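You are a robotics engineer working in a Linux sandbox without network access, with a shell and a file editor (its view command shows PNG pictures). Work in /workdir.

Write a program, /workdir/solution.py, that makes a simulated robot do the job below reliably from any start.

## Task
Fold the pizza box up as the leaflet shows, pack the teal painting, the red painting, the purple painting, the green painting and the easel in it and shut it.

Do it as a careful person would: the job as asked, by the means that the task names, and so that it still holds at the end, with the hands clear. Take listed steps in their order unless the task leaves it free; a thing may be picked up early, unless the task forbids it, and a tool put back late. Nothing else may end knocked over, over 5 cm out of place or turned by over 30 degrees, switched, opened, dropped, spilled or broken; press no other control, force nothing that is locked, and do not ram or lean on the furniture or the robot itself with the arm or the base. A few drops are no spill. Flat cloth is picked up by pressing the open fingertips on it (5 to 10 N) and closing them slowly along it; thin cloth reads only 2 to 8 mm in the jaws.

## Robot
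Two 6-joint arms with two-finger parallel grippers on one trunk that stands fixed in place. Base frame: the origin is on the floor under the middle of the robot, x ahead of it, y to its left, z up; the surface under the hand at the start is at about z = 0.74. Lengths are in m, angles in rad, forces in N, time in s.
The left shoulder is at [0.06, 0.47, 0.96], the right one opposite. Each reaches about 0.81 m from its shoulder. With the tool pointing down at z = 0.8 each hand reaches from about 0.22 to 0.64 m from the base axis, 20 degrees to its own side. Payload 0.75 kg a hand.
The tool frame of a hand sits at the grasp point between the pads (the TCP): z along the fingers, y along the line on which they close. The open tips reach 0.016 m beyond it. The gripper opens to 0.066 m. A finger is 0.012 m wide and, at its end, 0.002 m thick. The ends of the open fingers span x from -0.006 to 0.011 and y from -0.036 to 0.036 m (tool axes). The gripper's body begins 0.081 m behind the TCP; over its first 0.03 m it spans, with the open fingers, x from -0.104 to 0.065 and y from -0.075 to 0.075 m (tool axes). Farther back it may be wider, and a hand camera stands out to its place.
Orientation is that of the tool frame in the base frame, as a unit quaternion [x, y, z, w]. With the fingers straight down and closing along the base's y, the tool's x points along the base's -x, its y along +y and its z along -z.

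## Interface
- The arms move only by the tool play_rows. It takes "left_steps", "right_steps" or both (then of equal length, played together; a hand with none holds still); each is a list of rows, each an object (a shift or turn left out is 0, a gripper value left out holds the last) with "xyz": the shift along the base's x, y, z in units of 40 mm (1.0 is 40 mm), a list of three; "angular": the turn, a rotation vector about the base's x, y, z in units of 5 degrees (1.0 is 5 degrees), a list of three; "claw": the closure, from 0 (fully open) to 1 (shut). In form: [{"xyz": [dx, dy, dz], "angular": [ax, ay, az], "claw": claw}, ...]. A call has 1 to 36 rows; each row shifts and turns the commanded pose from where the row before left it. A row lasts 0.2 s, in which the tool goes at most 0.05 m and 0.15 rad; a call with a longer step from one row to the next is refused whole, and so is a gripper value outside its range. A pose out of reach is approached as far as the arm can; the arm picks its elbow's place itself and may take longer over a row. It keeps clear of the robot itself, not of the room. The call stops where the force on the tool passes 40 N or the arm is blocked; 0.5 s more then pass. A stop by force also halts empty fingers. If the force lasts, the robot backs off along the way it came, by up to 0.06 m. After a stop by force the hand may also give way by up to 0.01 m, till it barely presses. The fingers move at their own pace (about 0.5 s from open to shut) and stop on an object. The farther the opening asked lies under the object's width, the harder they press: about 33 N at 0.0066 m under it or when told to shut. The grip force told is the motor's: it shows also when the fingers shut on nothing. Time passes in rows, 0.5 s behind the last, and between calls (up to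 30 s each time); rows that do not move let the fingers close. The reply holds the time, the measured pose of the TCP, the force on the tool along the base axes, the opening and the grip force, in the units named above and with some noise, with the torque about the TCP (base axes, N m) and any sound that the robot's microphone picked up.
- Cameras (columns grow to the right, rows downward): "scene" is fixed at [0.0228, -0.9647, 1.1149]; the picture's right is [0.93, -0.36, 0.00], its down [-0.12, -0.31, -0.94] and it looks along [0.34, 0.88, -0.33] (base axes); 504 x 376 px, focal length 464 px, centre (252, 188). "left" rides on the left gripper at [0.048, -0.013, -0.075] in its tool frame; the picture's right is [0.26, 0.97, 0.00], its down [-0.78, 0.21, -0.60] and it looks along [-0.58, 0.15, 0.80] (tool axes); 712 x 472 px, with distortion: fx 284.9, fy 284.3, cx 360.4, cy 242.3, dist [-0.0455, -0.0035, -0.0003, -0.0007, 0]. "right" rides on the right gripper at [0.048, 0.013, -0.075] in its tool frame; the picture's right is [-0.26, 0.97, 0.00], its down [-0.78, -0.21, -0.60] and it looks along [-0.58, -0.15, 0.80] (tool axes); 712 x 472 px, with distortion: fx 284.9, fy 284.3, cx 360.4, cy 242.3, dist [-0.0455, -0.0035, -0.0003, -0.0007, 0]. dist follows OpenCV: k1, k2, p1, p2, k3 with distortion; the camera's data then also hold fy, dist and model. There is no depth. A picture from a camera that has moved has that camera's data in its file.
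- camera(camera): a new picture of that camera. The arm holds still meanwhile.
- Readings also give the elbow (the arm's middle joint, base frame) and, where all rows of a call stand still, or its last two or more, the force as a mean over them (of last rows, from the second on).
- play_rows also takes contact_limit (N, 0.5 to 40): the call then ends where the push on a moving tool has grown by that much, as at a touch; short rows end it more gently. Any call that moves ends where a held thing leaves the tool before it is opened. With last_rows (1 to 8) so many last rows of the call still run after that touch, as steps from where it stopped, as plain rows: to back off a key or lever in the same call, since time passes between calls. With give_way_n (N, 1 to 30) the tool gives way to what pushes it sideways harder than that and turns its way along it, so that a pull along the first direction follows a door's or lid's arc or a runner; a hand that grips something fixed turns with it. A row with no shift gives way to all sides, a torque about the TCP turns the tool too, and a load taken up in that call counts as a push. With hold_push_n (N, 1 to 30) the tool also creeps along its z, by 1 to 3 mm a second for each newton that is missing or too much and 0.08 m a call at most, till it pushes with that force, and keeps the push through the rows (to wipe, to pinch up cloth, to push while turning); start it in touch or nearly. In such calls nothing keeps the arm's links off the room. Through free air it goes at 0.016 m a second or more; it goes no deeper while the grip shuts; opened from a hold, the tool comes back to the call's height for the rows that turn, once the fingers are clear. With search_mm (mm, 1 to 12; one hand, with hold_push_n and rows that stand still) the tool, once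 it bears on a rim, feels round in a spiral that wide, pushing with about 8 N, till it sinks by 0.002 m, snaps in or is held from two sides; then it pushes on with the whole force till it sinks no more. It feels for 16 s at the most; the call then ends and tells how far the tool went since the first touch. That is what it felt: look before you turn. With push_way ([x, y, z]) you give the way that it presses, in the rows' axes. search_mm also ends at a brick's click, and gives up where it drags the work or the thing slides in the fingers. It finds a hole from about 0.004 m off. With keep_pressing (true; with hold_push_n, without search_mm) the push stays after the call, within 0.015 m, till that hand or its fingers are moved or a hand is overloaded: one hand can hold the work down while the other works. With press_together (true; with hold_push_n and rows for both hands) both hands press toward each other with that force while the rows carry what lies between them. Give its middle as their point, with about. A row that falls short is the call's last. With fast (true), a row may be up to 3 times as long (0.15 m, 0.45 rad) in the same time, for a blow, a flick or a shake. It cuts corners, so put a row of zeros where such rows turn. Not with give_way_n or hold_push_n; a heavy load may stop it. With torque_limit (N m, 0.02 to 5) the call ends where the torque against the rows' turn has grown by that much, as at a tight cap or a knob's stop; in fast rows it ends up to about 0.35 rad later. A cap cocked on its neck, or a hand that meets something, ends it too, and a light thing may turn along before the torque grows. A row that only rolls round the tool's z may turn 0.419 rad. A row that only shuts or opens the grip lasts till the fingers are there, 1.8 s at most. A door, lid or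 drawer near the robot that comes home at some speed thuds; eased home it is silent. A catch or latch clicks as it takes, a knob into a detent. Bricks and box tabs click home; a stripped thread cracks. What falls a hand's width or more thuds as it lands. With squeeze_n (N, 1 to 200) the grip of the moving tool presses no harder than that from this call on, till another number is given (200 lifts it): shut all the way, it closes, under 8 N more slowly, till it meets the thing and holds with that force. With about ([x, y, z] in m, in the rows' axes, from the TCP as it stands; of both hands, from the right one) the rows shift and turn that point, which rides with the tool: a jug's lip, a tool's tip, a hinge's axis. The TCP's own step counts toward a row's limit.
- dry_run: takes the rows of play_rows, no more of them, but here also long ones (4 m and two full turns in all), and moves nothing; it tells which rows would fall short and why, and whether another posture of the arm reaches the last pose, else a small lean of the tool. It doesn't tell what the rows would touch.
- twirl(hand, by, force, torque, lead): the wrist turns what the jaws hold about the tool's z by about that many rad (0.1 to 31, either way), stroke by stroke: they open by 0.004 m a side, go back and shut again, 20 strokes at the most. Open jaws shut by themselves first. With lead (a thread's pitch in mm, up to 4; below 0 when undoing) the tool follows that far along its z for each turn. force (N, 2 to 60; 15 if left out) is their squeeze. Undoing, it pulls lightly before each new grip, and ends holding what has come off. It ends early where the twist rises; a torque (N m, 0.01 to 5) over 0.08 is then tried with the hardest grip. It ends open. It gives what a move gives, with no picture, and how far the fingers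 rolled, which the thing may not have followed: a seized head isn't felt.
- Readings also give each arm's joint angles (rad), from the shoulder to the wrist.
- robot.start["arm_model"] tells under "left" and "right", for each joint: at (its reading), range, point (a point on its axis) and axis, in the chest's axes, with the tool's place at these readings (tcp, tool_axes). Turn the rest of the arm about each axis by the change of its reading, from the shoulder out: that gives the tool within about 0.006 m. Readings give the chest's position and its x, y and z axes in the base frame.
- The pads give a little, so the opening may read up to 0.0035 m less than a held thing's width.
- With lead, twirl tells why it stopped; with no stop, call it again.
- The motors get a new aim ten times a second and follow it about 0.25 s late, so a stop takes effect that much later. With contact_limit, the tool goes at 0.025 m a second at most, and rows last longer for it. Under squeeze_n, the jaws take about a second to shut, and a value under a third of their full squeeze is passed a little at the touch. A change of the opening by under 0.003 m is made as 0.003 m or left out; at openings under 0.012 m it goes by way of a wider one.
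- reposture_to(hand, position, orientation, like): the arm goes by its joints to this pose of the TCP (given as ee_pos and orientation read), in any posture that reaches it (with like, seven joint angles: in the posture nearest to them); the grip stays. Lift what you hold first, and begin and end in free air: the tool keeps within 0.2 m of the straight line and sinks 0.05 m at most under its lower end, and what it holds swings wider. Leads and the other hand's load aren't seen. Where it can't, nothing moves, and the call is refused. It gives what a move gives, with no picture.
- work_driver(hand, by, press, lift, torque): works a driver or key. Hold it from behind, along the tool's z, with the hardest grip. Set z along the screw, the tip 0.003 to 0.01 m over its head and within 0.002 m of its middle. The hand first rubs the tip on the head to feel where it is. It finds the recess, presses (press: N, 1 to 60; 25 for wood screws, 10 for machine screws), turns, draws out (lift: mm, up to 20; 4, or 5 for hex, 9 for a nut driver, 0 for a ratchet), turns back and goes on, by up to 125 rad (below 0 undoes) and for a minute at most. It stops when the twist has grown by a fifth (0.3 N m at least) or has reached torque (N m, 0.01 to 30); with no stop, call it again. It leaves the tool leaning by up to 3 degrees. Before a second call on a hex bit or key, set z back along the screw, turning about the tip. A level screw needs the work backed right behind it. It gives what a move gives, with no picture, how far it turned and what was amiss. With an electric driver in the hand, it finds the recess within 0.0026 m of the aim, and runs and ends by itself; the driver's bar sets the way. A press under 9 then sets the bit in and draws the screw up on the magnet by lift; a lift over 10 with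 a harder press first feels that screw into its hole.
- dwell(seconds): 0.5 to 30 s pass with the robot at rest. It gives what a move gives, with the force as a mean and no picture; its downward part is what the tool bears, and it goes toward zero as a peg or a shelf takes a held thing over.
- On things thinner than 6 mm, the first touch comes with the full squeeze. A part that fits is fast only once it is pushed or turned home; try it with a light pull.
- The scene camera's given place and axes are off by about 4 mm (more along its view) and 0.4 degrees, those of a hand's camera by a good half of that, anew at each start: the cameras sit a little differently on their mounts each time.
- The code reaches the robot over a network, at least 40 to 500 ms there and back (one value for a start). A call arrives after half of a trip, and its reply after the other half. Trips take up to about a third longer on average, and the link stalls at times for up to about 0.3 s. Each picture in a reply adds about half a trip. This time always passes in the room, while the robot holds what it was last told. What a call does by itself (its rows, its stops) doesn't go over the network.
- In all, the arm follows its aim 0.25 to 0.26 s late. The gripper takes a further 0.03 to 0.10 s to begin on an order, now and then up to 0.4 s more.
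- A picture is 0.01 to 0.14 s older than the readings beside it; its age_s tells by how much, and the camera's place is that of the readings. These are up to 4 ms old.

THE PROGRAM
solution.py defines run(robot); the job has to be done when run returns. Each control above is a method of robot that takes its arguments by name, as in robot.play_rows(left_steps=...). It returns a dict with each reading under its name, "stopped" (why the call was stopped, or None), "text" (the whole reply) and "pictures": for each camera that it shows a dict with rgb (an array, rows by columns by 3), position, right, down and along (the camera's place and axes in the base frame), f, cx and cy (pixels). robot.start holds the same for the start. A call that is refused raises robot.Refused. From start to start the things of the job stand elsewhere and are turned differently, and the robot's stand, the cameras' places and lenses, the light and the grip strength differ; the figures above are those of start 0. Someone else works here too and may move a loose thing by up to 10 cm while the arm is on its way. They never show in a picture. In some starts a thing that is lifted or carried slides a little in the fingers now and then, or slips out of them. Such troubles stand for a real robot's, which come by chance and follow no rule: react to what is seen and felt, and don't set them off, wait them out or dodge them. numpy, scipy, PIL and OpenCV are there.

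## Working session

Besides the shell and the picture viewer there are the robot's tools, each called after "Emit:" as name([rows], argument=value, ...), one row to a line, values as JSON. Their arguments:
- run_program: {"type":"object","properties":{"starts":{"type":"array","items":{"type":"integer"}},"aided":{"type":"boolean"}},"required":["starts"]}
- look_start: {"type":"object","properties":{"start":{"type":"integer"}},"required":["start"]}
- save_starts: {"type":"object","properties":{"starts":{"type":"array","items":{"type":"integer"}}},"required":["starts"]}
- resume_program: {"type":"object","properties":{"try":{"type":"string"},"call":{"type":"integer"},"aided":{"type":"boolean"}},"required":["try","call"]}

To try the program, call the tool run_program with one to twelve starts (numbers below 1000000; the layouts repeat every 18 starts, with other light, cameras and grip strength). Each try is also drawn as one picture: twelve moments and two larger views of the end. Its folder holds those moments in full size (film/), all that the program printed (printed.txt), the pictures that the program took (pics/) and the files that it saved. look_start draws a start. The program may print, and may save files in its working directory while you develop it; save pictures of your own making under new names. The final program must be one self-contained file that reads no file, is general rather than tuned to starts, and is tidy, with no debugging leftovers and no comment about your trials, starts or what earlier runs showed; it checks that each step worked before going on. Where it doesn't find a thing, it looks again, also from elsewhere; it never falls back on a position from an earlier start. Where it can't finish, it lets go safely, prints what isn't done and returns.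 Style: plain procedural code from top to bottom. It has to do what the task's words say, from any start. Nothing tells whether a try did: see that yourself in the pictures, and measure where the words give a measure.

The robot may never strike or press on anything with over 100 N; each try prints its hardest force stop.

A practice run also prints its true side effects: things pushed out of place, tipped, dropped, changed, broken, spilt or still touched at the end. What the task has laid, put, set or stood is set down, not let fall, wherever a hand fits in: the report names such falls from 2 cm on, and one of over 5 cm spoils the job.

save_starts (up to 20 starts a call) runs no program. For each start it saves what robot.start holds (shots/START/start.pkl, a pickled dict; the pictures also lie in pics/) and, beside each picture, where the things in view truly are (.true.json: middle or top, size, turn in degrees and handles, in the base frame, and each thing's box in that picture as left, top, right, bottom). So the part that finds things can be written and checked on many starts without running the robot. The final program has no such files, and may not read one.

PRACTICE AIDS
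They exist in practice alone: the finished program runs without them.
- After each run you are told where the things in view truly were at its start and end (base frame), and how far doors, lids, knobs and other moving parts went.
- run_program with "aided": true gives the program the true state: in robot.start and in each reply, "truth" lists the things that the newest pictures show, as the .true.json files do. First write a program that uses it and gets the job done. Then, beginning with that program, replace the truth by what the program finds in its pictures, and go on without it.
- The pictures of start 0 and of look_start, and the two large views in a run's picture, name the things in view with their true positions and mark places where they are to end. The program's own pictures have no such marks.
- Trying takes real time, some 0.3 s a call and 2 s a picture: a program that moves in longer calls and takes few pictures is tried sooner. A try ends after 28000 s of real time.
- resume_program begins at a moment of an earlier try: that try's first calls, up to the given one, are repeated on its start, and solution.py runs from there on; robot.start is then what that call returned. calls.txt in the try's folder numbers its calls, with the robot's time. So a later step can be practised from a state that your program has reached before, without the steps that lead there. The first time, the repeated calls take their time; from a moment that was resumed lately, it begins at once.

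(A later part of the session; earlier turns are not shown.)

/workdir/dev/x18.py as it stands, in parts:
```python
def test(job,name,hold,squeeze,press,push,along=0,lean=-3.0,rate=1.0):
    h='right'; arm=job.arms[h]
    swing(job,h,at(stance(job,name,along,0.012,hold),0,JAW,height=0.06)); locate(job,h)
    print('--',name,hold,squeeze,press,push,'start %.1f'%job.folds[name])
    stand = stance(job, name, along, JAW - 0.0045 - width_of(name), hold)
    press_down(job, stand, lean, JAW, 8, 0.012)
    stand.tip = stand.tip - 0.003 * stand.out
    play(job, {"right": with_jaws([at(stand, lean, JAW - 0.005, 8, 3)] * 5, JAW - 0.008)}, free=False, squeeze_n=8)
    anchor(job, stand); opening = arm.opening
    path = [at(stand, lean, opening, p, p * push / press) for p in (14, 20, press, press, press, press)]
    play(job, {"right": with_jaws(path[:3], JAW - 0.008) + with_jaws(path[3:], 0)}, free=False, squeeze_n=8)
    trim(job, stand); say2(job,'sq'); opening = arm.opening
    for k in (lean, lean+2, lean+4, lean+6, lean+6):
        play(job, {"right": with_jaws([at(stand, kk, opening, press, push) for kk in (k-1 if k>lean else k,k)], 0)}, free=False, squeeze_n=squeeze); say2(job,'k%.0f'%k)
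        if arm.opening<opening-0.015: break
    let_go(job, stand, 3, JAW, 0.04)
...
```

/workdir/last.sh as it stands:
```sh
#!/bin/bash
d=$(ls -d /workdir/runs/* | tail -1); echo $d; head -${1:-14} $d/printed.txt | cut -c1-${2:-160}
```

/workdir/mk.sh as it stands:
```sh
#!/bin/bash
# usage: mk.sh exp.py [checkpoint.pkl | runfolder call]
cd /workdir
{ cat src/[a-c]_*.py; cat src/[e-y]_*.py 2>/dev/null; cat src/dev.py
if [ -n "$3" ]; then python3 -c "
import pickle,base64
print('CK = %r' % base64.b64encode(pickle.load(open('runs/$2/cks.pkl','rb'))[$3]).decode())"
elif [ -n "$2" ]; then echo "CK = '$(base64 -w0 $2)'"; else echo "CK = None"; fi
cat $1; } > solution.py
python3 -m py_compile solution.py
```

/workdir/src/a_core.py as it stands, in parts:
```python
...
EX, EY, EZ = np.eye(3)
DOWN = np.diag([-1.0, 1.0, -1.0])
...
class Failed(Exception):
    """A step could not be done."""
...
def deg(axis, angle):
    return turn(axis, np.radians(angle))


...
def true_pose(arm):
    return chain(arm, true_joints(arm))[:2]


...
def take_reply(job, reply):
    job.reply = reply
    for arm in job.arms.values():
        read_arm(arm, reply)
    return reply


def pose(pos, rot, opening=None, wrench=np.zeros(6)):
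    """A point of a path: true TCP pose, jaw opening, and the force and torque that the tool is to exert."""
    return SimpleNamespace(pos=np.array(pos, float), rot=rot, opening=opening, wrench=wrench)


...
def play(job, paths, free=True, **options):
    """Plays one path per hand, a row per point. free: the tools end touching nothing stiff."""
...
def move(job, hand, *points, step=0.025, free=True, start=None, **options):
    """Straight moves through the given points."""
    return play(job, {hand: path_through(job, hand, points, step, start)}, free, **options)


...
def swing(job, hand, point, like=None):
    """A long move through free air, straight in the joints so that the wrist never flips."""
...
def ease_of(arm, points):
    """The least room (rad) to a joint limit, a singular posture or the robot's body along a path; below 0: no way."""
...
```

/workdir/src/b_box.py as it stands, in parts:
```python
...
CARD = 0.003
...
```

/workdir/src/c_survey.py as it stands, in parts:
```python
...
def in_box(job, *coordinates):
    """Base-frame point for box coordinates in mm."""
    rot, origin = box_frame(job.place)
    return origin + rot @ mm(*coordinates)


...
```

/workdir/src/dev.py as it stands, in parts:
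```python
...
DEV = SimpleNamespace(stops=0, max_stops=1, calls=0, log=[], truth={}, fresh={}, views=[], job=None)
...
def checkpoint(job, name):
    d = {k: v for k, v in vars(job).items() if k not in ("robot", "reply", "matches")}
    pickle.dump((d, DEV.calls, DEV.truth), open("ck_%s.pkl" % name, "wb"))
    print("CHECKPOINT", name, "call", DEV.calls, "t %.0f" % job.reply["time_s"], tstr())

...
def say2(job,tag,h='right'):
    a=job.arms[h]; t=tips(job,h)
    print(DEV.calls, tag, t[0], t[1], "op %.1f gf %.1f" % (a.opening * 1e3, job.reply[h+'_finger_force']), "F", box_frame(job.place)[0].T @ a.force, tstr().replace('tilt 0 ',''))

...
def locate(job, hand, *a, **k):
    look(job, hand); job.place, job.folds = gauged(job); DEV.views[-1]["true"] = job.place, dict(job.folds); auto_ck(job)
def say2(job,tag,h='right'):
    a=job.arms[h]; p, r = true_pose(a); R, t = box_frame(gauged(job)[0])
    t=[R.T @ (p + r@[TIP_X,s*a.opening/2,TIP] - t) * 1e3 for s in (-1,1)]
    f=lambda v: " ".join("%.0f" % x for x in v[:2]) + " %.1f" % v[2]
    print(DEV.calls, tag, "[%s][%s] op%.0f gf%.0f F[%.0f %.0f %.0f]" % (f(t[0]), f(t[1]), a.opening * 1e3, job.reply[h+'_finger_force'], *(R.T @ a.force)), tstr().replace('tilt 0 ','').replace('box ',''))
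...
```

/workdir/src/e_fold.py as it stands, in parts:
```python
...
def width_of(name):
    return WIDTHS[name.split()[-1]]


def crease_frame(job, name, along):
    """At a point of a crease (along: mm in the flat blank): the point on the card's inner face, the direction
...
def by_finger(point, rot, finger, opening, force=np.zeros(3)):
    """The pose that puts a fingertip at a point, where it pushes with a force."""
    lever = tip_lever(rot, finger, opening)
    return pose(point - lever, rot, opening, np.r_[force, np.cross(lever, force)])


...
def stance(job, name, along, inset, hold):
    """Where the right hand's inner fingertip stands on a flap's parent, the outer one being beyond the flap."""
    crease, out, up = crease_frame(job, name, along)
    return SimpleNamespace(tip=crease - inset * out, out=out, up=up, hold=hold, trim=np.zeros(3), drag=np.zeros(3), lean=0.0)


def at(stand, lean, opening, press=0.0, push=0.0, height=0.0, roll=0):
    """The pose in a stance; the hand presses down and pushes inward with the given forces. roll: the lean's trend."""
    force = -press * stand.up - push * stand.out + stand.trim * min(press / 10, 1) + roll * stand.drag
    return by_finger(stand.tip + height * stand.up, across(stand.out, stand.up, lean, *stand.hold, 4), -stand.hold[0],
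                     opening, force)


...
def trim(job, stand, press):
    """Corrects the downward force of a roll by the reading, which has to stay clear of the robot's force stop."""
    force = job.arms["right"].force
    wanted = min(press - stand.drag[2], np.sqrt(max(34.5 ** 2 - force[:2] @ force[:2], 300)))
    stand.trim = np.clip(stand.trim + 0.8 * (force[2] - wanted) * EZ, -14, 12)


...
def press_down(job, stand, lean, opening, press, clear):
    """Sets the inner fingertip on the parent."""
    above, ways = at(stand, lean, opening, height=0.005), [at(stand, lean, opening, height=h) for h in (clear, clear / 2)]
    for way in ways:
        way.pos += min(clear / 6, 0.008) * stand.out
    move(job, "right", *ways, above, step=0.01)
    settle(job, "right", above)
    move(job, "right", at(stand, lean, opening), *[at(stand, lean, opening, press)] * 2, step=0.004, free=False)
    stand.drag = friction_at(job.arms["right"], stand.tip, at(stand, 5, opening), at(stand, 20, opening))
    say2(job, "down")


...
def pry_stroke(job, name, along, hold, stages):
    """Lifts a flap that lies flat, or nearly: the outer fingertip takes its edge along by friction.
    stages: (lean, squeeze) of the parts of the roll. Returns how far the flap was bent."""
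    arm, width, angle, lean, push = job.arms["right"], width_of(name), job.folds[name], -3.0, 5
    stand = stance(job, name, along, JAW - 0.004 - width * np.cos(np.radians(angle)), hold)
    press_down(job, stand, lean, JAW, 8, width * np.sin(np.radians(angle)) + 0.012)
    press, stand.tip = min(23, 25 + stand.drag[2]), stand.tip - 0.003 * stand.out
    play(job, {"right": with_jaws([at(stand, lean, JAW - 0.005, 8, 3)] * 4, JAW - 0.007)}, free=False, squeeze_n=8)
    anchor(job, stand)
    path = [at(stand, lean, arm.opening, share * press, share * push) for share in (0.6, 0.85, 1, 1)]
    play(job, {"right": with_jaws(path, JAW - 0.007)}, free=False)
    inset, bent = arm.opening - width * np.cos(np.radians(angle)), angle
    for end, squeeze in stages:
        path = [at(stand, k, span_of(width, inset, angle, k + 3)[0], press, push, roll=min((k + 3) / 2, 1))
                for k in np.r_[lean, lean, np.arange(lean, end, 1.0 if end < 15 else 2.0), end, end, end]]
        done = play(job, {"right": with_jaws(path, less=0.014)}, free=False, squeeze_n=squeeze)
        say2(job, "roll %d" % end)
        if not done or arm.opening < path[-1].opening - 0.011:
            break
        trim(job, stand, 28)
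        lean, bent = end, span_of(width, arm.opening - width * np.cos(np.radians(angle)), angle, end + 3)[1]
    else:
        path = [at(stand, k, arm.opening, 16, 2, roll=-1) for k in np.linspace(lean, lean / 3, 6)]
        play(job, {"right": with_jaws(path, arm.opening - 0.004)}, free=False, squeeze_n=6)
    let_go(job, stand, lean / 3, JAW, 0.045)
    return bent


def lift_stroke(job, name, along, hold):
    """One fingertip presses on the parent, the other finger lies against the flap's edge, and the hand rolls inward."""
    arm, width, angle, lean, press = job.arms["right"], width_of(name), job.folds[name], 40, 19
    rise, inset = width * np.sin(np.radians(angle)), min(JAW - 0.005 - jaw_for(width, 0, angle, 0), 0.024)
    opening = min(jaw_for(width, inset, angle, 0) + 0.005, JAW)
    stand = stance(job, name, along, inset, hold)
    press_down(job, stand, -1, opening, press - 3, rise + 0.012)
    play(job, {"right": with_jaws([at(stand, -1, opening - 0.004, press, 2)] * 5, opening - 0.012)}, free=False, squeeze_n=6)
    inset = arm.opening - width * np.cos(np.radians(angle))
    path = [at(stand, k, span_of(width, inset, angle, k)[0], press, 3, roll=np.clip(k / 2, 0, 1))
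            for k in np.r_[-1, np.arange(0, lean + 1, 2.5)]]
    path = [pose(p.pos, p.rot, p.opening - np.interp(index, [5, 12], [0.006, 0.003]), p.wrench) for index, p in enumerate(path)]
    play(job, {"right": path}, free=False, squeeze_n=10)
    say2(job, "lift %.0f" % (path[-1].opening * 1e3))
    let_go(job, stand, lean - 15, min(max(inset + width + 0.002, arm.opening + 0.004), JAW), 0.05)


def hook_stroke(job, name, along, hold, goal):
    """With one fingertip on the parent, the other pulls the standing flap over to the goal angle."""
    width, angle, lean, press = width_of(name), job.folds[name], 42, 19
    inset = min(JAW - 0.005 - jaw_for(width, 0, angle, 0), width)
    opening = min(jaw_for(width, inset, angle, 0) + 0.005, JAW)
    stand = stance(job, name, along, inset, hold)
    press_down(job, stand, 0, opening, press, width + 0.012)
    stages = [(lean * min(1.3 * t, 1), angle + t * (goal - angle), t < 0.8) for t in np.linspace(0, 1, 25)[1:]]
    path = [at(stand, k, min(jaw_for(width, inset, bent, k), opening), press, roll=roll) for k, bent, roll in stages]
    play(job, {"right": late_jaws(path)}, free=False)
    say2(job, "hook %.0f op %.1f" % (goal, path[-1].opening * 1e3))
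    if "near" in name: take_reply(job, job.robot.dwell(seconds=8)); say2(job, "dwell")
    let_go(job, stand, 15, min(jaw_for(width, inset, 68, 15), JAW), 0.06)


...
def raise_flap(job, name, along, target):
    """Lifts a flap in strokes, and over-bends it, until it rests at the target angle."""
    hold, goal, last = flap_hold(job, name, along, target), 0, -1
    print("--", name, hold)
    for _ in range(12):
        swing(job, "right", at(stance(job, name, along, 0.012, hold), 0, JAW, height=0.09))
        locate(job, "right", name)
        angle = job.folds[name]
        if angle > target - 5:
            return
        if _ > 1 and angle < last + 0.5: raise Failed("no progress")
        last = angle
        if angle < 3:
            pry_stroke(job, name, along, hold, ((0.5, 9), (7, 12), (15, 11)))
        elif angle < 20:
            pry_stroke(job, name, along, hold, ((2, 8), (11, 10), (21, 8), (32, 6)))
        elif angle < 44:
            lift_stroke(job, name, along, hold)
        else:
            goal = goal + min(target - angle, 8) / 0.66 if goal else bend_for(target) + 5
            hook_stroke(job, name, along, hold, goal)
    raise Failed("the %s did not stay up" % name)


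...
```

Emit:
resume_program(try="041_start16", call=146, aided=true)

```text
start 16: the program ran to its end; ended at 450 s after 39 calls; force stops 2, the hardest at 40 N; side effects: art box is still touched; art box right side is still touched; picture: runs/044_start16/film.png
truly, at the start (base frame, m): pizza box middle [0.383, -0.211, 0.741], turned -171.0 degrees; teal painting middle [0.462, 0.14, 0.757], turned -74.0 degrees; pizza box inside top [0.384, -0.213, 0.743], turned -171.0 degrees; red painting middle [0.487, 0.054, 0.757], turned -73.0 degrees; purple painting middle [0.553, 0.167, 0.757], turned -75.0 degrees; green painting middle [0.579, 0.081, 0.757], turned -72.0 degrees; easel middle [0.657, 0.151, 0.758], turned -74.0 degrees; pizza box front wall middle [0.366, -0.097, 0.741], turned to -0.0 degrees (shut 90.0, open 0.0); pizza box wall top middle [0.362, -0.07, 0.741], turned to -0.0 degrees (shut 90.0, open 0.0); pizza box left side middle [0.503, -0.193, 0.741], turned to 0.0 degrees (shut 90.0, open 0.0); pizza box right side middle [0.264, -0.23, 0.741], turned to 0.0 degrees (shut 90.0, open 0.0); pizza box inner wall middle [0.358, -0.043, 0.741], turned to 0.0 degrees (shut 90.0, open 0.0); pizza box back wall middle [0.401, -0.326, 0.741], turned to -0.0 degrees (shut 90.0, open 0.0); pizza box left front ear middle [0.485, -0.077, 0.741], turned to -0.0 degrees (shut 90.0, open 0.0); pizza box right front ear middle [0.246, -0.114, 0.741], turned to -0.0 degrees (shut 90.0, open 0.0); pizza box left back ear middle [0.52, -0.307, 0.741], turned to 0.0 degrees (shut 90.0, open 0.0)
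truly, at the end (base frame, m): pizza box middle [0.421, -0.244, 0.741], turned -179.0 degrees; teal painting middle [0.462, 0.14, 0.757], turned -74.0 degrees; pizza box inside top [0.422, -0.246, 0.743], turned -179.0 degrees; red painting middle [0.487, 0.054, 0.757], turned -73.0 degrees; purple painting middle [0.553, 0.167, 0.757], turned -75.0 degrees; green painting middle [0.579, 0.081, 0.757], turned -72.0 degrees; easel middle [0.657, 0.151, 0.758], turned -74.0 degrees; pizza box right side middle [0.303, -0.247, 0.751], turned to 23.4 degrees (shut 90.0, open 0.0); pizza box right front ear middle [0.301, -0.129, 0.751], turned to 0.1 degrees (shut 90.0, open 0.0); pizza box right back ear middle [0.305, -0.362, 0.751], turned to 0.0 degrees (shut 90.0, open 0.0); pizza box front wall middle [0.419, -0.128, 0.742], turned to 0.1 degrees (shut 90.0, open 0.0); pizza box back wall middle [0.424, -0.36, 0.742], turned to 0.0 degrees (shut 90.0, open 0.0); pizza box wall top middle [0.419, -0.101, 0.742], turned to -0.0 degrees (shut 90.0, open 0.0); pizza box inner wall middle [0.418, -0.074, 0.742], turned to -0.0 degrees (shut 90.0, open 0.0); pizza box left side middle [0.525, -0.242, 0.765], turned to 73.5 degrees (shut 90.0, open 0.0); pizza box right lid wing middle [0.315, -0.476, 0.742], turned to 0.0 degrees (shut 90.0, open 0.0)
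truly, parts that move: pizza box front wall turns from 90 (shut) to 0 (open) degrees: -0 at the start, -0 to 0.1 on the way, 0.1 at the end; pizza box wall top turns from 90 (shut) to 0 (open) degrees: -0 at the start, -0 to -0 on the way, -0 at the end; pizza box left side turns from 90 (shut) to 0 (open) degrees: 0 at the start, 0 to 73.9 on the way, 73.5 at the end; pizza box right side turns from 90 (shut) to 0 (open) degrees: 0 at the start, 0 to 23.5 on the way, 23.4 at the end; pizza box inner wall turns from 90 (shut) to 0 (open) degrees: 0 at the start, 0 to 0 on the way, -0 at the end; pizza box back wall turns from 90 (shut) to 0 (open) degrees: -0 at the start, -0.1 to -0 on the way, 0 at the end; pizza box left front ear turns from 90 (shut) to 0 (open) degrees: -0 at the start, -0 to -0 on the way, -0 at the end; pizza box right front ear turns from 90 (shut) to 0 (open) degrees: -0 at the start, -0 to 0.1 on the way, 0.1 at the end
-- near side (1, 0)
153 down [-84 -0 2.9][-150 -0 -0.4] op66 gf0 F[3 4 8] 412 -244 742 yaw 1 | fs=74
156 roll 0 [-92 -1 2.3][-144 -0 2.3] op52 gf7 F[-10 -7 29] 410 -244 741 yaw 1 | fs=74 ns=3
157 roll 7 [-91 -0 2.3][-143 -0 8.3] op52 gf10 F[-13 -8 30] 410 -244 741 yaw 1 | fs=74 ns=10
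  STOP 158 stopped in row 9 (right hand): the force on the tool passed its limit at 40 N (the reading
158 roll 15 [-94 -0 3.2][-144 -0 15.3] op51 gf0 F[0 -0 6] 414 -243 741 yaw 1 | fs=74 ns=3
160 up [-95 -1 46.0][-159 -1 49.4] op64 gf0 F[0 0 -7] 413 -244 742 yaw 1 | fs=74 ns=3
167 down [-85 -0 2.9][-149 -0 -0.3] op64 gf0 F[2 3 7] 413 -244 742 yaw 1 | fs=74 ns=3
170 roll 0 [-91 -1 2.1][-144 -1 2.1] op53 gf7 F[-10 -6 26] 413 -244 741 yaw 1 | fs=74 ns=6
171 roll 7 [-91 -1 2.4][-143 -1 8.5] op53 gf10 F[-14 -8 35] 413 -244 741 yaw 1 | fs=74 ns=14
172 roll 15 [-90 -1 2.4][-141 -1 15.3] op52 gf10 F[-14 -8 31] 414 -243 741 yaw 1 | fs=74 ns=22
175 up [-92 -1 47.8][-157 -0 53.6] op66 gf0 F[-1 1 -6] 415 -244 742 yaw 1 | fs=74 ns=7
180 down [-83 0 3.1][-148 1 -0.4] op65 gf0 F[6 5 8] 415 -244 742 yaw 1 | fs=74 ns=7
183 roll 2 [-89 -2 2.1][-143 -2 3.4] op54 gf6 F[-12 -8 27] 419 -245 741 yaw 1 | fs=74 ns=12
184 roll 11 [-89 -2 2.4][-142 -2 11.9] op53 gf10 F[-13 -7 30] 419 -244 741 yaw 1 | fs=74 ns=22
  STOP 185 stopped in row 7 (right hand): the force on the tool passed its limit at 40 N (the reading
FAILED
```

```bash
cd /workdir && python3 - <<'EOF'
s=open('src/e_fold.py').read()
s=s.replace("34.5 ** 2","32 ** 2").replace("np.arange(lean, end, 1.0 if end < 15 else 2.0)","np.arange(lean, end, 1.0 if end < 15 else 1.4)")
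s=s.replace("((0.5, 9), (7, 12), (15, 11))","((0.5, 8), (7, 11), (15, 11))")
s=s.replace('''    if "near" in name: take_reply(job, job.robot.dwell(seconds=8)); say2(job, "dwell")\n''','''    if "near" in name: take_reply(job, job.robot.dwell(seconds=8)); say2(job, "dwell")\n''')
s+='''

def leaning(arm, tip, tilt, opening=0.0, force=np.zeros(3), heading=None):
    """A pose with the shut fingertips at a point and the hand tilted back toward its shoulder."""
    away = tip - arm.points[1]
    heading = np.degrees(np.arctan2(away[1], away[0])) if heading is None else heading
    return by_finger(tip, deg(EZ, heading) @ deg(EY, -tilt) @ DOWN, 0, opening, force)


def least_tilt(arm, tips, least=10, most=45):
    for tilt in range(least, most + 1, 5):
        if ease_of(arm, [leaning(arm, tip, tilt) for tip in tips]) > 0.12:
            return tilt
    raise Failed("the %s arm cannot reach the box" % arm.hand)


def hold_down(job, hand, tip, press):
    """Presses the box to the table with the shut fingertips."""
    arm = job.arms[hand]
    tilt = least_tilt(arm, [tip, tip + 0.08 * EZ])
    swing(job, hand, leaning(arm, tip + 0.08 * EZ, tilt))
    move(job, hand, leaning(arm, tip + 0.005 * EZ, tilt), step=0.012)
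    move(job, hand, leaning(arm, tip, tilt), leaning(arm, tip, tilt, force=-press * EZ), step=0.004, free=False)
    say2(job, "hold tilt %d" % tilt, hand)


def lift_off(job, hand, height=0.08):
    arm = job.arms[hand]
    pos, rot = true_pose(arm)
    move(job, hand, pose(pos + 0.002 * EZ, rot, arm.opening), pose(pos + height * EZ, rot, arm.opening), step=0.012)


def on_ear(job, name, angle, sign, opening, depth):
    """The pose with the jaws on either face of an ear at an angle, the fingertips depth below its upper edge."""
    side = 1 if "far" in name else -1
    crease, out, up = crease_frame(job, name, side * (142.8 - 1000 * depth))
    upward = side * np.cross(out, up) * (1 if "front" in name else -1)
    radial, normal = np.array([[np.cos(np.radians(angle)), np.sin(np.radians(angle))],
                               [-np.sin(np.radians(angle)), np.cos(np.radians(angle))]]) @ [out, up]
    rot = np.column_stack([np.cross(sign * normal, -upward), sign * normal, -upward])
    return by_finger(crease - up * CARD / 2 + 0.031 * radial, rot, 0, opening)


def fold_ear(job, name, goal):
    """Takes an ear by its faces and turns it in to the goal angle, and back to where it will rest."""
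    arm, start = job.arms["right"], job.folds[name]
    room, sign = max((ease_of(arm, [on_ear(job, name, start, sign, 0, -0.04)] + [
        on_ear(job, name, angle, sign, 0, 0.016) for angle in np.linspace(start, goal, 5)]), sign) for sign in (1, -1))
    if room < 0:
        raise Failed("the %s is out of reach" % name)
    swing(job, "right", on_ear(job, name, start, sign, 0.036, -0.04))
    move(job, "right", on_ear(job, name, start, sign, 0.036, 0.016), step=0.012)
    play(job, {"right": [on_ear(job, name, start, sign, 0.0, 0.016)] * 4}, free=False, squeeze_n=25)
    say2(job, "pinch %d %.2f" % (sign, room))
    play(job, {"right": [on_ear(job, name, angle, sign, 0.0, 0.016) for angle in np.r_[np.arange(start, goal, 5), goal, goal]]},
         free=False)
    say2(job, "turned")
    back = np.r_[np.arange(goal, 85, -6), 85]
    play(job, {"right": [on_ear(job, name, angle, sign, 0.0, 0.016) for angle in back]
               + [on_ear(job, name, 83, sign, 0.024, 0.016)] * 3}, free=False, squeeze_n=200)
    move(job, "right", on_ear(job, name, 83, sign, 0.024, -0.04), step=0.012)
    say2(job, "off")
'''
open('src/e_fold.py','w').write(s)
EOF
cat > dev/x17.py <<'EOF'
def experiment(job):
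    DEV.max_stops=3
    raise_flap(job,'near side',0,75)
    checkpoint(job,'sides')
    hold_down(job,'left',in_box(job,-50,172,3),15)
    locate(job,'right')
    fold_ear(job,'far front ear',140)
EOF
./mk.sh dev/x17.py 041_start16 146
```

```text
(no output)
```

Emit:
resume_program(try="041_start16", call=146, aided=true)

```text
start 16: the program ran to its end; ended at 542 s after 76 calls; force stops 4, the hardest at 40 N; side effects: art box is still touched; art box right side is still touched; picture: runs/045_start16/film.png
truly, at the start (base frame, m): pizza box middle [0.383, -0.211, 0.741], turned -171.0 degrees; teal painting middle [0.462, 0.14, 0.757], turned -74.0 degrees; pizza box inside top [0.384, -0.213, 0.743], turned -171.0 degrees; red painting middle [0.487, 0.054, 0.757], turned -73.0 degrees; purple painting middle [0.553, 0.167, 0.757], turned -75.0 degrees; green painting middle [0.579, 0.081, 0.757], turned -72.0 degrees; easel middle [0.657, 0.151, 0.758], turned -74.0 degrees; pizza box front wall middle [0.366, -0.097, 0.741], turned to -0.0 degrees (shut 90.0, open 0.0); pizza box wall top middle [0.362, -0.07, 0.741], turned to -0.0 degrees (shut 90.0, open 0.0); pizza box left side middle [0.503, -0.193, 0.741], turned to 0.0 degrees (shut 90.0, open 0.0); pizza box right side middle [0.264, -0.23, 0.741], turned to 0.0 degrees (shut 90.0, open 0.0); pizza box inner wall middle [0.358, -0.043, 0.741], turned to 0.0 degrees (shut 90.0, open 0.0); pizza box back wall middle [0.401, -0.326, 0.741], turned to -0.0 degrees (shut 90.0, open 0.0); pizza box left front ear middle [0.485, -0.077, 0.741], turned to -0.0 degrees (shut 90.0, open 0.0); pizza box right front ear middle [0.246, -0.114, 0.741], turned to -0.0 degrees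 (shut 90.0, open 0.0); pizza box left back ear middle [0.52, -0.307, 0.741], turned to 0.0 degrees (shut 90.0, open 0.0)
truly, at the end (base frame, m): pizza box middle [0.433, -0.244, 0.741], turned -180.0 degrees; teal painting middle [0.462, 0.14, 0.757], turned -74.0 degrees; pizza box inside top [0.433, -0.246, 0.743], turned -180.0 degrees; red painting middle [0.487, 0.054, 0.757], turned -73.0 degrees; purple painting middle [0.553, 0.167, 0.757], turned -75.0 degrees; green painting middle [0.579, 0.081, 0.757], turned -72.0 degrees; easel middle [0.657, 0.151, 0.758], turned -74.0 degrees; pizza box right side middle [0.322, -0.245, 0.761], turned to 55.2 degrees (shut 90.0, open 0.0); pizza box right front ear middle [0.322, -0.127, 0.761], turned to 0.1 degrees (shut 90.0, open 0.0); pizza box front wall middle [0.432, -0.128, 0.742], turned to 0.0 degrees (shut 90.0, open 0.0); pizza box back wall middle [0.433, -0.36, 0.742], turned to 0.0 degrees (shut 90.0, open 0.0); pizza box wall top middle [0.432, -0.101, 0.742], turned to -0.0 degrees (shut 90.0, open 0.0); pizza box inner wall middle [0.432, -0.074, 0.742], turned to -0.0 degrees (shut 90.0, open 0.0); pizza box left side middle [0.536, -0.243, 0.765], turned to 73.3 degrees (shut 90.0, open 0.0); pizza box left front ear middle [0.536, -0.126, 0.764], turned to -1.1 degrees (shut 90.0, open 0.0); pizza box right lid wing middle [0.324, -0.474, 0.742], turned to 0.0 degrees (shut 90.0, open 0.0)
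truly, parts that move: pizza box front wall turns from 90 (shut) to 0 (open) degrees: -0 at the start, -0 to 0.1 on the way, 0 at the end; pizza box wall top turns from 90 (shut) to 0 (open) degrees: -0 at the start, -0 to -0 on the way, -0 at the end; pizza box left side turns from 90 (shut) to 0 (open) degrees: 0 at the start, 0 to 73.9 on the way, 73.3 at the end; pizza box right side turns from 90 (shut) to 0 (open) degrees: 0 at the start, 0 to 55.3 on the way, 55.2 at the end; pizza box inner wall turns from 90 (shut) to 0 (open) degrees: 0 at the start, 0 to 0 on the way, -0 at the end; pizza box back wall turns from 90 (shut) to 0 (open) degrees: -0 at the start, -0.1 to -0 on the way, 0 at the end; pizza box left front ear turns from 90 (shut) to 0 (open) degrees: -0 at the start, -1.1 to -0 on the way, -1.1 at the end; pizza box right front ear turns from 90 (shut) to 0 (open) degrees: -0 at the start, -0 to 0.1 on the way, 0.1 at the end
4 ns=4
167 down [-83 -1 3.0][-149 -0 -0.2] op66 gf0 F[2 1 2] 416 -245 742 yaw 1 | fs=74 ns=4
170 roll 2 [-92 -0 2.2][-144 -0 3.8] op52 gf8 F[-11 -7 27] 415 -244 741 yaw 1 | fs=74 ns=9
171 roll 11 [-92 -1 2.3][-142 -1 11.2] op51 gf9 F[-13 -8 30] 415 -244 741 yaw 1 | fs=74 ns=18
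172 roll 21 [-92 -0 2.5][-139 -0 19.5] op51 gf7 F[-16 -10 34] 416 -244 741 yaw 1 | fs=74 ns=28
  STOP 173 stopped in row 2 (right hand): the force on the tool passed its limit at 40 N (the reading
173 roll 32 [-94 0 3.3][-140 0 19.6] op49 gf0 F[3 3 0] 419 -244 742 yaw 1 | fs=74 ns=9
175 up [-94 -3 45.9][-157 -2 53.8] op64 gf0 F[-0 0 -7] 417 -244 742 yaw 1 | fs=74 ns=9
181 down [-85 -1 2.9][-149 -1 -0.2] op64 gf0 F[1 0 2] 417 -244 742 yaw 1 | fs=74 ns=9
184 roll 2 [-89 -1 2.1][-143 -2 3.4] op54 gf6 F[-11 -6 28] 417 -244 741 yaw 1 | fs=74 ns=14
185 roll 11 [-90 -1 2.4][-142 -1 11.6] op53 gf10 F[-11 -5 27] 417 -244 741 yaw 1 | fs=74 ns=24
  STOP 186 stopped in row 13 (right hand): the force on the tool passed its limit at 40 N (the readin
186 roll 21 [-94 -1 3.5][-141 -2 20.0] op50 gf0 F[4 3 1] 422 -244 741 yaw 1 | fs=74 ns=12
188 up [-95 -5 45.9][-159 -5 50.4] op64 gf0 F[0 0 -7] 422 -245 742 yaw 1 | fs=74 ns=12
192 down [-85 -1 2.5][-149 -1 -0.4] op64 gf0 F[1 3 7] 422 -245 742 yaw 1 | fs=74 ns=12
195 roll 2 [-88 -1 2.2][-142 -2 3.5] op53 gf8 F[-10 -5 26] 423 -245 741 yaw 1 | fs=74 ns=18
196 roll 11 [-88 -1 2.4][-140 -2 11.7] op52 gf10 F[-13 -7 30] 424 -245 741 yaw 1 | fs=74 ns=28
  STOP 197 stopped in row 11 (right hand): the force on the tool passed its limit at 40 N (the readin
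197 roll 21 [-89 -1 3.1][-137 -2 18.7] op50 gf3 F[-1 0 12] 424 -245 741 yaw 1 | fs=74 ns=38
199 up [-90 -2 45.3][-155 -2 49.3] op65 gf0 F[1 2 -7] 426 -244 742 yaw 1 | fs=74 ns=16
204 down [-81 1 3.1][-146 0 -0.5] op65 gf0 F[1 0 14] 426 -244 742 yaw 1 | fs=74 ns=16
207 roll 2 [-88 1 2.1][-140 0 3.4] op52 gf8 F[-10 -7 29] 424 -244 741 yaw 1 | fs=74 ns=20
208 roll 11 [-88 1 2.3][-139 0 11.4] op51 gf9 F[-15 -9 32] 425 -244 741 yaw 1 | fs=74 ns=31
209 roll 21 [-89 1 2.7][-136 1 19.3] op50 gf10 F[-15 -8 30] 428 -243 741 yaw 1 | fs=73 ns=42
210 roll 32 [-89 1 2.7][-131 -0 26.4] op48 gf5 F[-15 -8 29] 430 -243 741 yaw 0 | ffe=-1 fs=73 ns=52
213 up [-92 -2 46.5][-157 -3 58.3] op66 gf0 F[1 0 -6] 434 -244 742 yaw 0 | fs=73 ns=24
220 down [-80 -0 2.2][-146 0 1.3] op66 gf0 F[3 2 15] 434 -244 741 yaw 0 | fs=73 ns=24
  STOP 222 stopped in row 13 (right hand): the force on the tool passed its limit at 40 N (the readin
FAILED
```

```bash
cd /workdir && ./last.sh 12
```

```text
/workdir/runs/045_start16
-- near side (1, 0)
153 down [-84 -1 3.0][-150 -1 -0.3] op66 gf0 F[2 2 8] 412 -244 742 yaw 1 | fs=74
156 roll 0 [-92 -1 2.2][-144 -1 2.3] op52 gf8 F[-11 -7 29] 412 -244 741 yaw 1 | fs=74 ns=3
157 roll 7 [-92 -1 2.4][-143 -1 8.1] op52 gf8 F[-13 -8 28] 412 -244 741 yaw 1 | fs=74 ns=10
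158 roll 15 [-92 -1 2.6][-142 -1 14.9] op51 gf9 F[-15 -9 32] 412 -244 741 yaw 1 | fs=74 ns=18
161 up [-96 -2 47.2][-161 -1 53.3] op66 gf0 F[0 -1 -7] 416 -245 742 yaw 1 | fs=74 ns=4
167 down [-83 -1 3.0][-149 -0 -0.2] op66 gf0 F[2 1 2] 416 -245 742 yaw 1 | fs=74 ns=4
170 roll 2 [-92 -0 2.2][-144 -0 3.8] op52 gf8 F[-11 -7 27] 415 -244 741 yaw 1 | fs=74 ns=9
171 roll 11 [-92 -1 2.3][-142 -1 11.2] op51 gf9 F[-13 -8 30] 415 -244 741 yaw 1 | fs=74 ns=18
172 roll 21 [-92 -0 2.5][-139 -0 19.5] op51 gf7 F[-16 -10 34] 416 -244 741 yaw 1 | fs=74 ns=28
  STOP 173 stopped in row 2 (right hand): the force on the tool passed its limit at 40 N (the reading
173 roll 32 [-94 0 3.3][-140 0 19.6] op49 gf0 F[3 3 0] 419 -244 742 yaw 1 | fs=74 ns=9
```

```bash
cd /workdir && python3 - <<'EOF'
s=open('src/e_fold.py').read()
s=s.replace("trim=np.zeros(3), drag=np.zeros(3), lean=0.0)","trim=0.0, drag=0.0, lean=0.0)")
s=s.replace('''    force = -press * stand.up - push * stand.out + stand.trim * min(press / 10, 1) + roll * stand.drag
''','''    force = -(min(press - roll * stand.drag, press + 3, 24) + stand.trim * min(press / 10, 1)) * stand.up - push * stand.out
''')
s=s.replace("at(stand, 5, opening), at(stand, 20, opening))\n","at(stand, 5, opening), at(stand, 20, opening))[2]\n")
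s=s.replace('''    wanted = min(press - stand.drag[2], np.sqrt(max(32 ** 2 - force[:2] @ force[:2], 300)))
    stand.trim = np.clip(stand.trim + 0.8 * (force[2] - wanted) * EZ, -14, 12)
''','''    wanted = min(press - stand.drag, np.sqrt(max(30 ** 2 - force[:2] @ force[:2], 300)))
    stand.trim = np.clip(stand.trim + 0.5 * (wanted - force[2]), -12, 12)
''')
s=s.replace("press, stand.tip = min(23, 25 + stand.drag[2]), stand.tip - 0.003 * stand.out","stand.tip = stand.tip - 0.003 * stand.out")
s=s.replace('''    arm, width, angle, lean, push = job.arms["right"], width_of(name), job.folds[name], -3.0, 5''','''    arm, width, angle, lean, press, push = job.arms["right"], width_of(name), job.folds[name], -3.0, 24, 4''')
s=s.replace("width_of(name), job.folds[name], 40, 19","width_of(name), job.folds[name], 40, 18").replace("width_of(name), job.folds[name], 42, 19","width_of(name), job.folds[name], 42, 18")
s=s.replace("((0.5, 8), (7, 11), (15, 11))","((0.5, 8), (7, 11), (16, 10))").replace("((2, 8), (11, 10), (21, 8), (32, 6))","((2, 7), (11, 9), (21, 8), (32, 6))")
open('src/e_fold.py','w').write(s)
EOF
./mk.sh dev/x17.py 041_start16 146
```

```text
(no output)
```

Emit:
resume_program(try="041_start16", call=146, aided=true)

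```text
start 16: the program ran to its end; ended at 548 s after 71 calls; force stops 1, the hardest at 51 N; side effects: art box inner is still touched; picture: runs/046_start16/film.png
truly, at the start (base frame, m): pizza box middle [0.383, -0.211, 0.741], turned -171.0 degrees; teal painting middle [0.462, 0.14, 0.757], turned -74.0 degrees; pizza box inside top [0.384, -0.213, 0.743], turned -171.0 degrees; red painting middle [0.487, 0.054, 0.757], turned -73.0 degrees; purple painting middle [0.553, 0.167, 0.757], turned -75.0 degrees; green painting middle [0.579, 0.081, 0.757], turned -72.0 degrees; easel middle [0.657, 0.151, 0.758], turned -74.0 degrees; pizza box front wall middle [0.366, -0.097, 0.741], turned to -0.0 degrees (shut 90.0, open 0.0); pizza box wall top middle [0.362, -0.07, 0.741], turned to -0.0 degrees (shut 90.0, open 0.0); pizza box left side middle [0.503, -0.193, 0.741], turned to 0.0 degrees (shut 90.0, open 0.0); pizza box right side middle [0.264, -0.23, 0.741], turned to 0.0 degrees (shut 90.0, open 0.0); pizza box inner wall middle [0.358, -0.043, 0.741], turned to 0.0 degrees (shut 90.0, open 0.0); pizza box back wall middle [0.401, -0.326, 0.741], turned to -0.0 degrees (shut 90.0, open 0.0); pizza box left front ear middle [0.485, -0.077, 0.741], turned to -0.0 degrees (shut 90.0, open 0.0); pizza box right front ear middle [0.246, -0.114, 0.741], turned to -0.0 degrees (shut 90.0, open 0.0); pizza box left back ear middle [0.52, -0.307, 0.741], turned to 0.0 degrees (shut 90.0, open 0.0)
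truly, at the end (base frame, m): pizza box middle [0.426, -0.242, 0.742], turned -179.0 degrees; teal painting middle [0.462, 0.14, 0.757], turned -74.0 degrees; pizza box inside top [0.426, -0.244, 0.743], turned -179.0 degrees; red painting middle [0.487, 0.054, 0.757], turned -73.0 degrees; purple painting middle [0.553, 0.167, 0.757], turned -75.0 degrees; green painting middle [0.579, 0.081, 0.757], turned -72.0 degrees; easel middle [0.657, 0.151, 0.758], turned -74.0 degrees; pizza box inner wall middle [0.423, -0.072, 0.741], turned to 0.0 degrees (shut 90.0, open 0.0); pizza box wall top middle [0.423, -0.099, 0.741], turned to -0.0 degrees (shut 90.0, open 0.0); pizza box front wall middle [0.424, -0.126, 0.741], turned to -0.0 degrees (shut 90.0, open 0.0); pizza box right front ear middle [0.321, -0.126, 0.765], turned to 0.1 degrees (shut 90.0, open 0.0); pizza box right side middle [0.323, -0.244, 0.765], turned to 75.0 degrees (shut 90.0, open 0.0); pizza box left front ear middle [0.528, -0.123, 0.764], turned to -1.1 degrees (shut 90.0, open 0.0); pizza box back wall middle [0.427, -0.358, 0.742], turned to -0.0 degrees (shut 90.0, open 0.0); pizza box left side middle [0.529, -0.241, 0.765], turned to 73.4 degrees (shut 90.0, open 0.0); pizza box left back ear middle [0.531, -0.356, 0.764], turned to -1.1 degrees (shut 90.0, open 0.0)
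truly, parts that move: pizza box front wall turns from 90 (shut) to 0 (open) degrees: -0 at the start, -0 to 0.1 on the way, -0 at the end; pizza box wall top turns from 90 (shut) to 0 (open) degrees: -0 at the start, -0 to -0 on the way, -0 at the end; pizza box left side turns from 90 (shut) to 0 (open) degrees: 0 at the start, 0 to 73.9 on the way, 73.4 at the end; pizza box right side turns from 90 (shut) to 0 (open) degrees: 0 at the start, 0 to 128.2 on the way, 75 at the end; pizza box inner wall turns from 90 (shut) to 0 (open) degrees: 0 at the start, 0 to 0 on the way, 0 at the end; pizza box back wall turns from 90 (shut) to 0 (open) degrees: -0 at the start, -0.1 to 0.1 on the way, -0 at the end; pizza box left front ear turns from 90 (shut) to 0 (open) degrees: -0 at the start, -1.1 to -0 on the way, -1.1 at the end; pizza box right front ear turns from 90 (shut) to 0 (open) degrees: -0 at the start, -0 to 0.1 on the way, 0.1 at the end
11 -6 32] 412 -244 741 yaw 1 | fs=74 ns=21
158 up [-84 -0 47.2][-149 -1 53.5] op66 gf0 F[1 1 -7] 414 -244 742 yaw 1 | fs=74 ns=7
164 down [-84 -0 3.1][-149 -0 -0.0] op65 gf0 F[0 -1 4] 414 -244 742 yaw 1 | fs=74 ns=7
167 roll 2 [-89 0 2.3][-144 0 4.1] op54 gf4 F[-6 -3 22] 414 -244 741 yaw 1 | fs=74 ns=13
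168 roll 11 [-89 0 2.7][-142 -0 12.2] op54 gf8 F[-7 -3 28] 414 -244 741 yaw 1 | fs=74 ns=22
169 roll 21 [-89 0 2.4][-138 -0 20.4] op52 gf9 F[-12 -6 34] 414 -244 741 yaw 1 | fs=74 ns=34
  STOP 170 stopped in row 11 (right hand): the force on the tool passed its limit at 51 N (the readin
170 roll 32 [-89 0 3.4][-137 -0 29.6] op54 gf0 F[4 2 6] 415 -243 741 yaw 1 | fs=74 ns=17
172 up [-86 -1 44.3][-151 -1 51.2] op65 gf0 F[0 1 -6] 416 -243 742 yaw 1 | fs=74 ns=17
176 down [-81 -0 3.2][-146 -0 -0.1] op65 gf0 F[1 -0 8] 416 -243 742 yaw 1 | fs=74 ns=17
179 roll 2 [-88 0 2.4][-140 -0 3.9] op52 gf5 F[-5 -2 24] 415 -243 741 yaw 1 | fs=74 ns=22
180 roll 11 [-88 0 2.4][-138 -0 11.4] op51 gf6 F[-7 -3 27] 415 -243 741 yaw 1 | fs=74 ns=33
181 roll 21 [-87 0 2.6][-134 -0 19.6] op50 gf7 F[-11 -5 37] 415 -243 741 yaw 1 | fs=74 ns=45
182 roll 32 [-87 -0 2.8][-128 -1 27.4] op48 gf6 F[-16 -7 31] 416 -243 741 yaw 1 | ffe=-1 fs=74 ns=58
185 up [-93 1 47.3][-158 1 59.4] op66 gf0 F[0 1 -7] 429 -243 742 yaw 0 | fs=74 ns=27
191 down [-79 -1 2.4][-145 -1 1.6] op66 gf0 F[1 1 10] 429 -243 741 yaw 0 | fs=74 ns=27
193 lift 45 [-79 -2 2.9][-112 -1 29.3] op42 gf0 F[-15 -10 31] 428 -243 741 yaw 0 | ffe=-1 fs=73 ns=87
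195 up [-70 -2 51.8][-129 -2 79.6] op65 gf0 F[0 1 -7] 428 -243 742 yaw 1 | ffe=-1 fs=73 ns=43
199 down [-72 -1 2.3][-137 -1 1.5] op65 gf1 F[6 6 10] 428 -243 741 yaw 1 | fs=73 ns=43
201 lift 31 [-73 -2 2.9][-95 -2 20.4] op28 gf0 F[-16 -9 30] 426 -243 741 yaw 1 | ffe=-1 fs=73 ns=112
203 up [-62 -2 52.8][-122 -1 80.3] op66 gf0 F[1 1 -5] 426 -243 742 yaw 1 | ffe=-1 fs=73 ns=58
207 down [-60 -1 2.1][-126 -2 2.1] op66 gf1 F[-0 -1 20] 426 -243 741 yaw 1 | ffe=-1 fs=73 ns=58
208 hook 130 op 29.3 [-60 -1 2.8][-81 -1 21.6] op28 gf0 F[-12 -8 28] 425 -243 741 yaw 1 | ffe=-1 fs=73 ns=128
209 dwell [-60 -1 2.8][-81 -1 21.6] op28 gf0 F[-10 -6 27] 426 -243 741 yaw 1 | ffe=-1 fs=73 ns=128
211 up [-53 0 63.0][-114 1 78.3] op62 gf0 F[1 2 -6] 426 -242 742 yaw 1 | ffe=-1 fs=73 ns=75
CHECKPOINT sides call 213 t 538 box 426 -242 742 yaw 1 tilt 0 | fs=73 ns=75
216 hold tilt 15 [-47 167 6.0][-47 167 6.0] op0 gf26 F[2 -3 15] 426 -242 742 yaw 1 | ffe=-1 fs=73 ns=75
FAILED the far front ear is out of reach
```

```bash
cd /workdir && ./last.sh 12
```

```text
/workdir/runs/046_start16
-- near side (1, 0)
150 down [-82 -1 3.1][-148 -1 -0.4] op66 gf0 F[3 1 9] 412 -244 742 yaw 1 | fs=74
153 roll 0 [-87 -0 2.4][-144 -1 2.8] op57 gf8 F[-6 -4 26] 412 -244 741 yaw 1 | fs=74 ns=4
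154 roll 7 [-87 -0 2.3][-143 -1 8.7] op57 gf9 F[-8 -4 27] 412 -244 741 yaw 1 | fs=74 ns=11
155 roll 16 [-87 -0 2.4][-141 -1 16.8] op56 gf8 F[-11 -6 32] 412 -244 741 yaw 1 | fs=74 ns=21
158 up [-84 -0 47.2][-149 -1 53.5] op66 gf0 F[1 1 -7] 414 -244 742 yaw 1 | fs=74 ns=7
164 down [-84 -0 3.1][-149 -0 -0.0] op65 gf0 F[0 -1 4] 414 -244 742 yaw 1 | fs=74 ns=7
167 roll 2 [-89 0 2.3][-144 0 4.1] op54 gf4 F[-6 -3 22] 414 -244 741 yaw 1 | fs=74 ns=13
168 roll 11 [-89 0 2.7][-142 -0 12.2] op54 gf8 F[-7 -3 28] 414 -244 741 yaw 1 | fs=74 ns=22
169 roll 21 [-89 0 2.4][-138 -0 20.4] op52 gf9 F[-12 -6 34] 414 -244 741 yaw 1 | fs=74 ns=34
  STOP 170 stopped in row 11 (right hand): the force on the tool passed its limit at 51 N (the readin
170 roll 32 [-89 0 3.4][-137 -0 29.6] op54 gf0 F[4 2 6] 415 -243 741 yaw 1 | fs=74 ns=17
```

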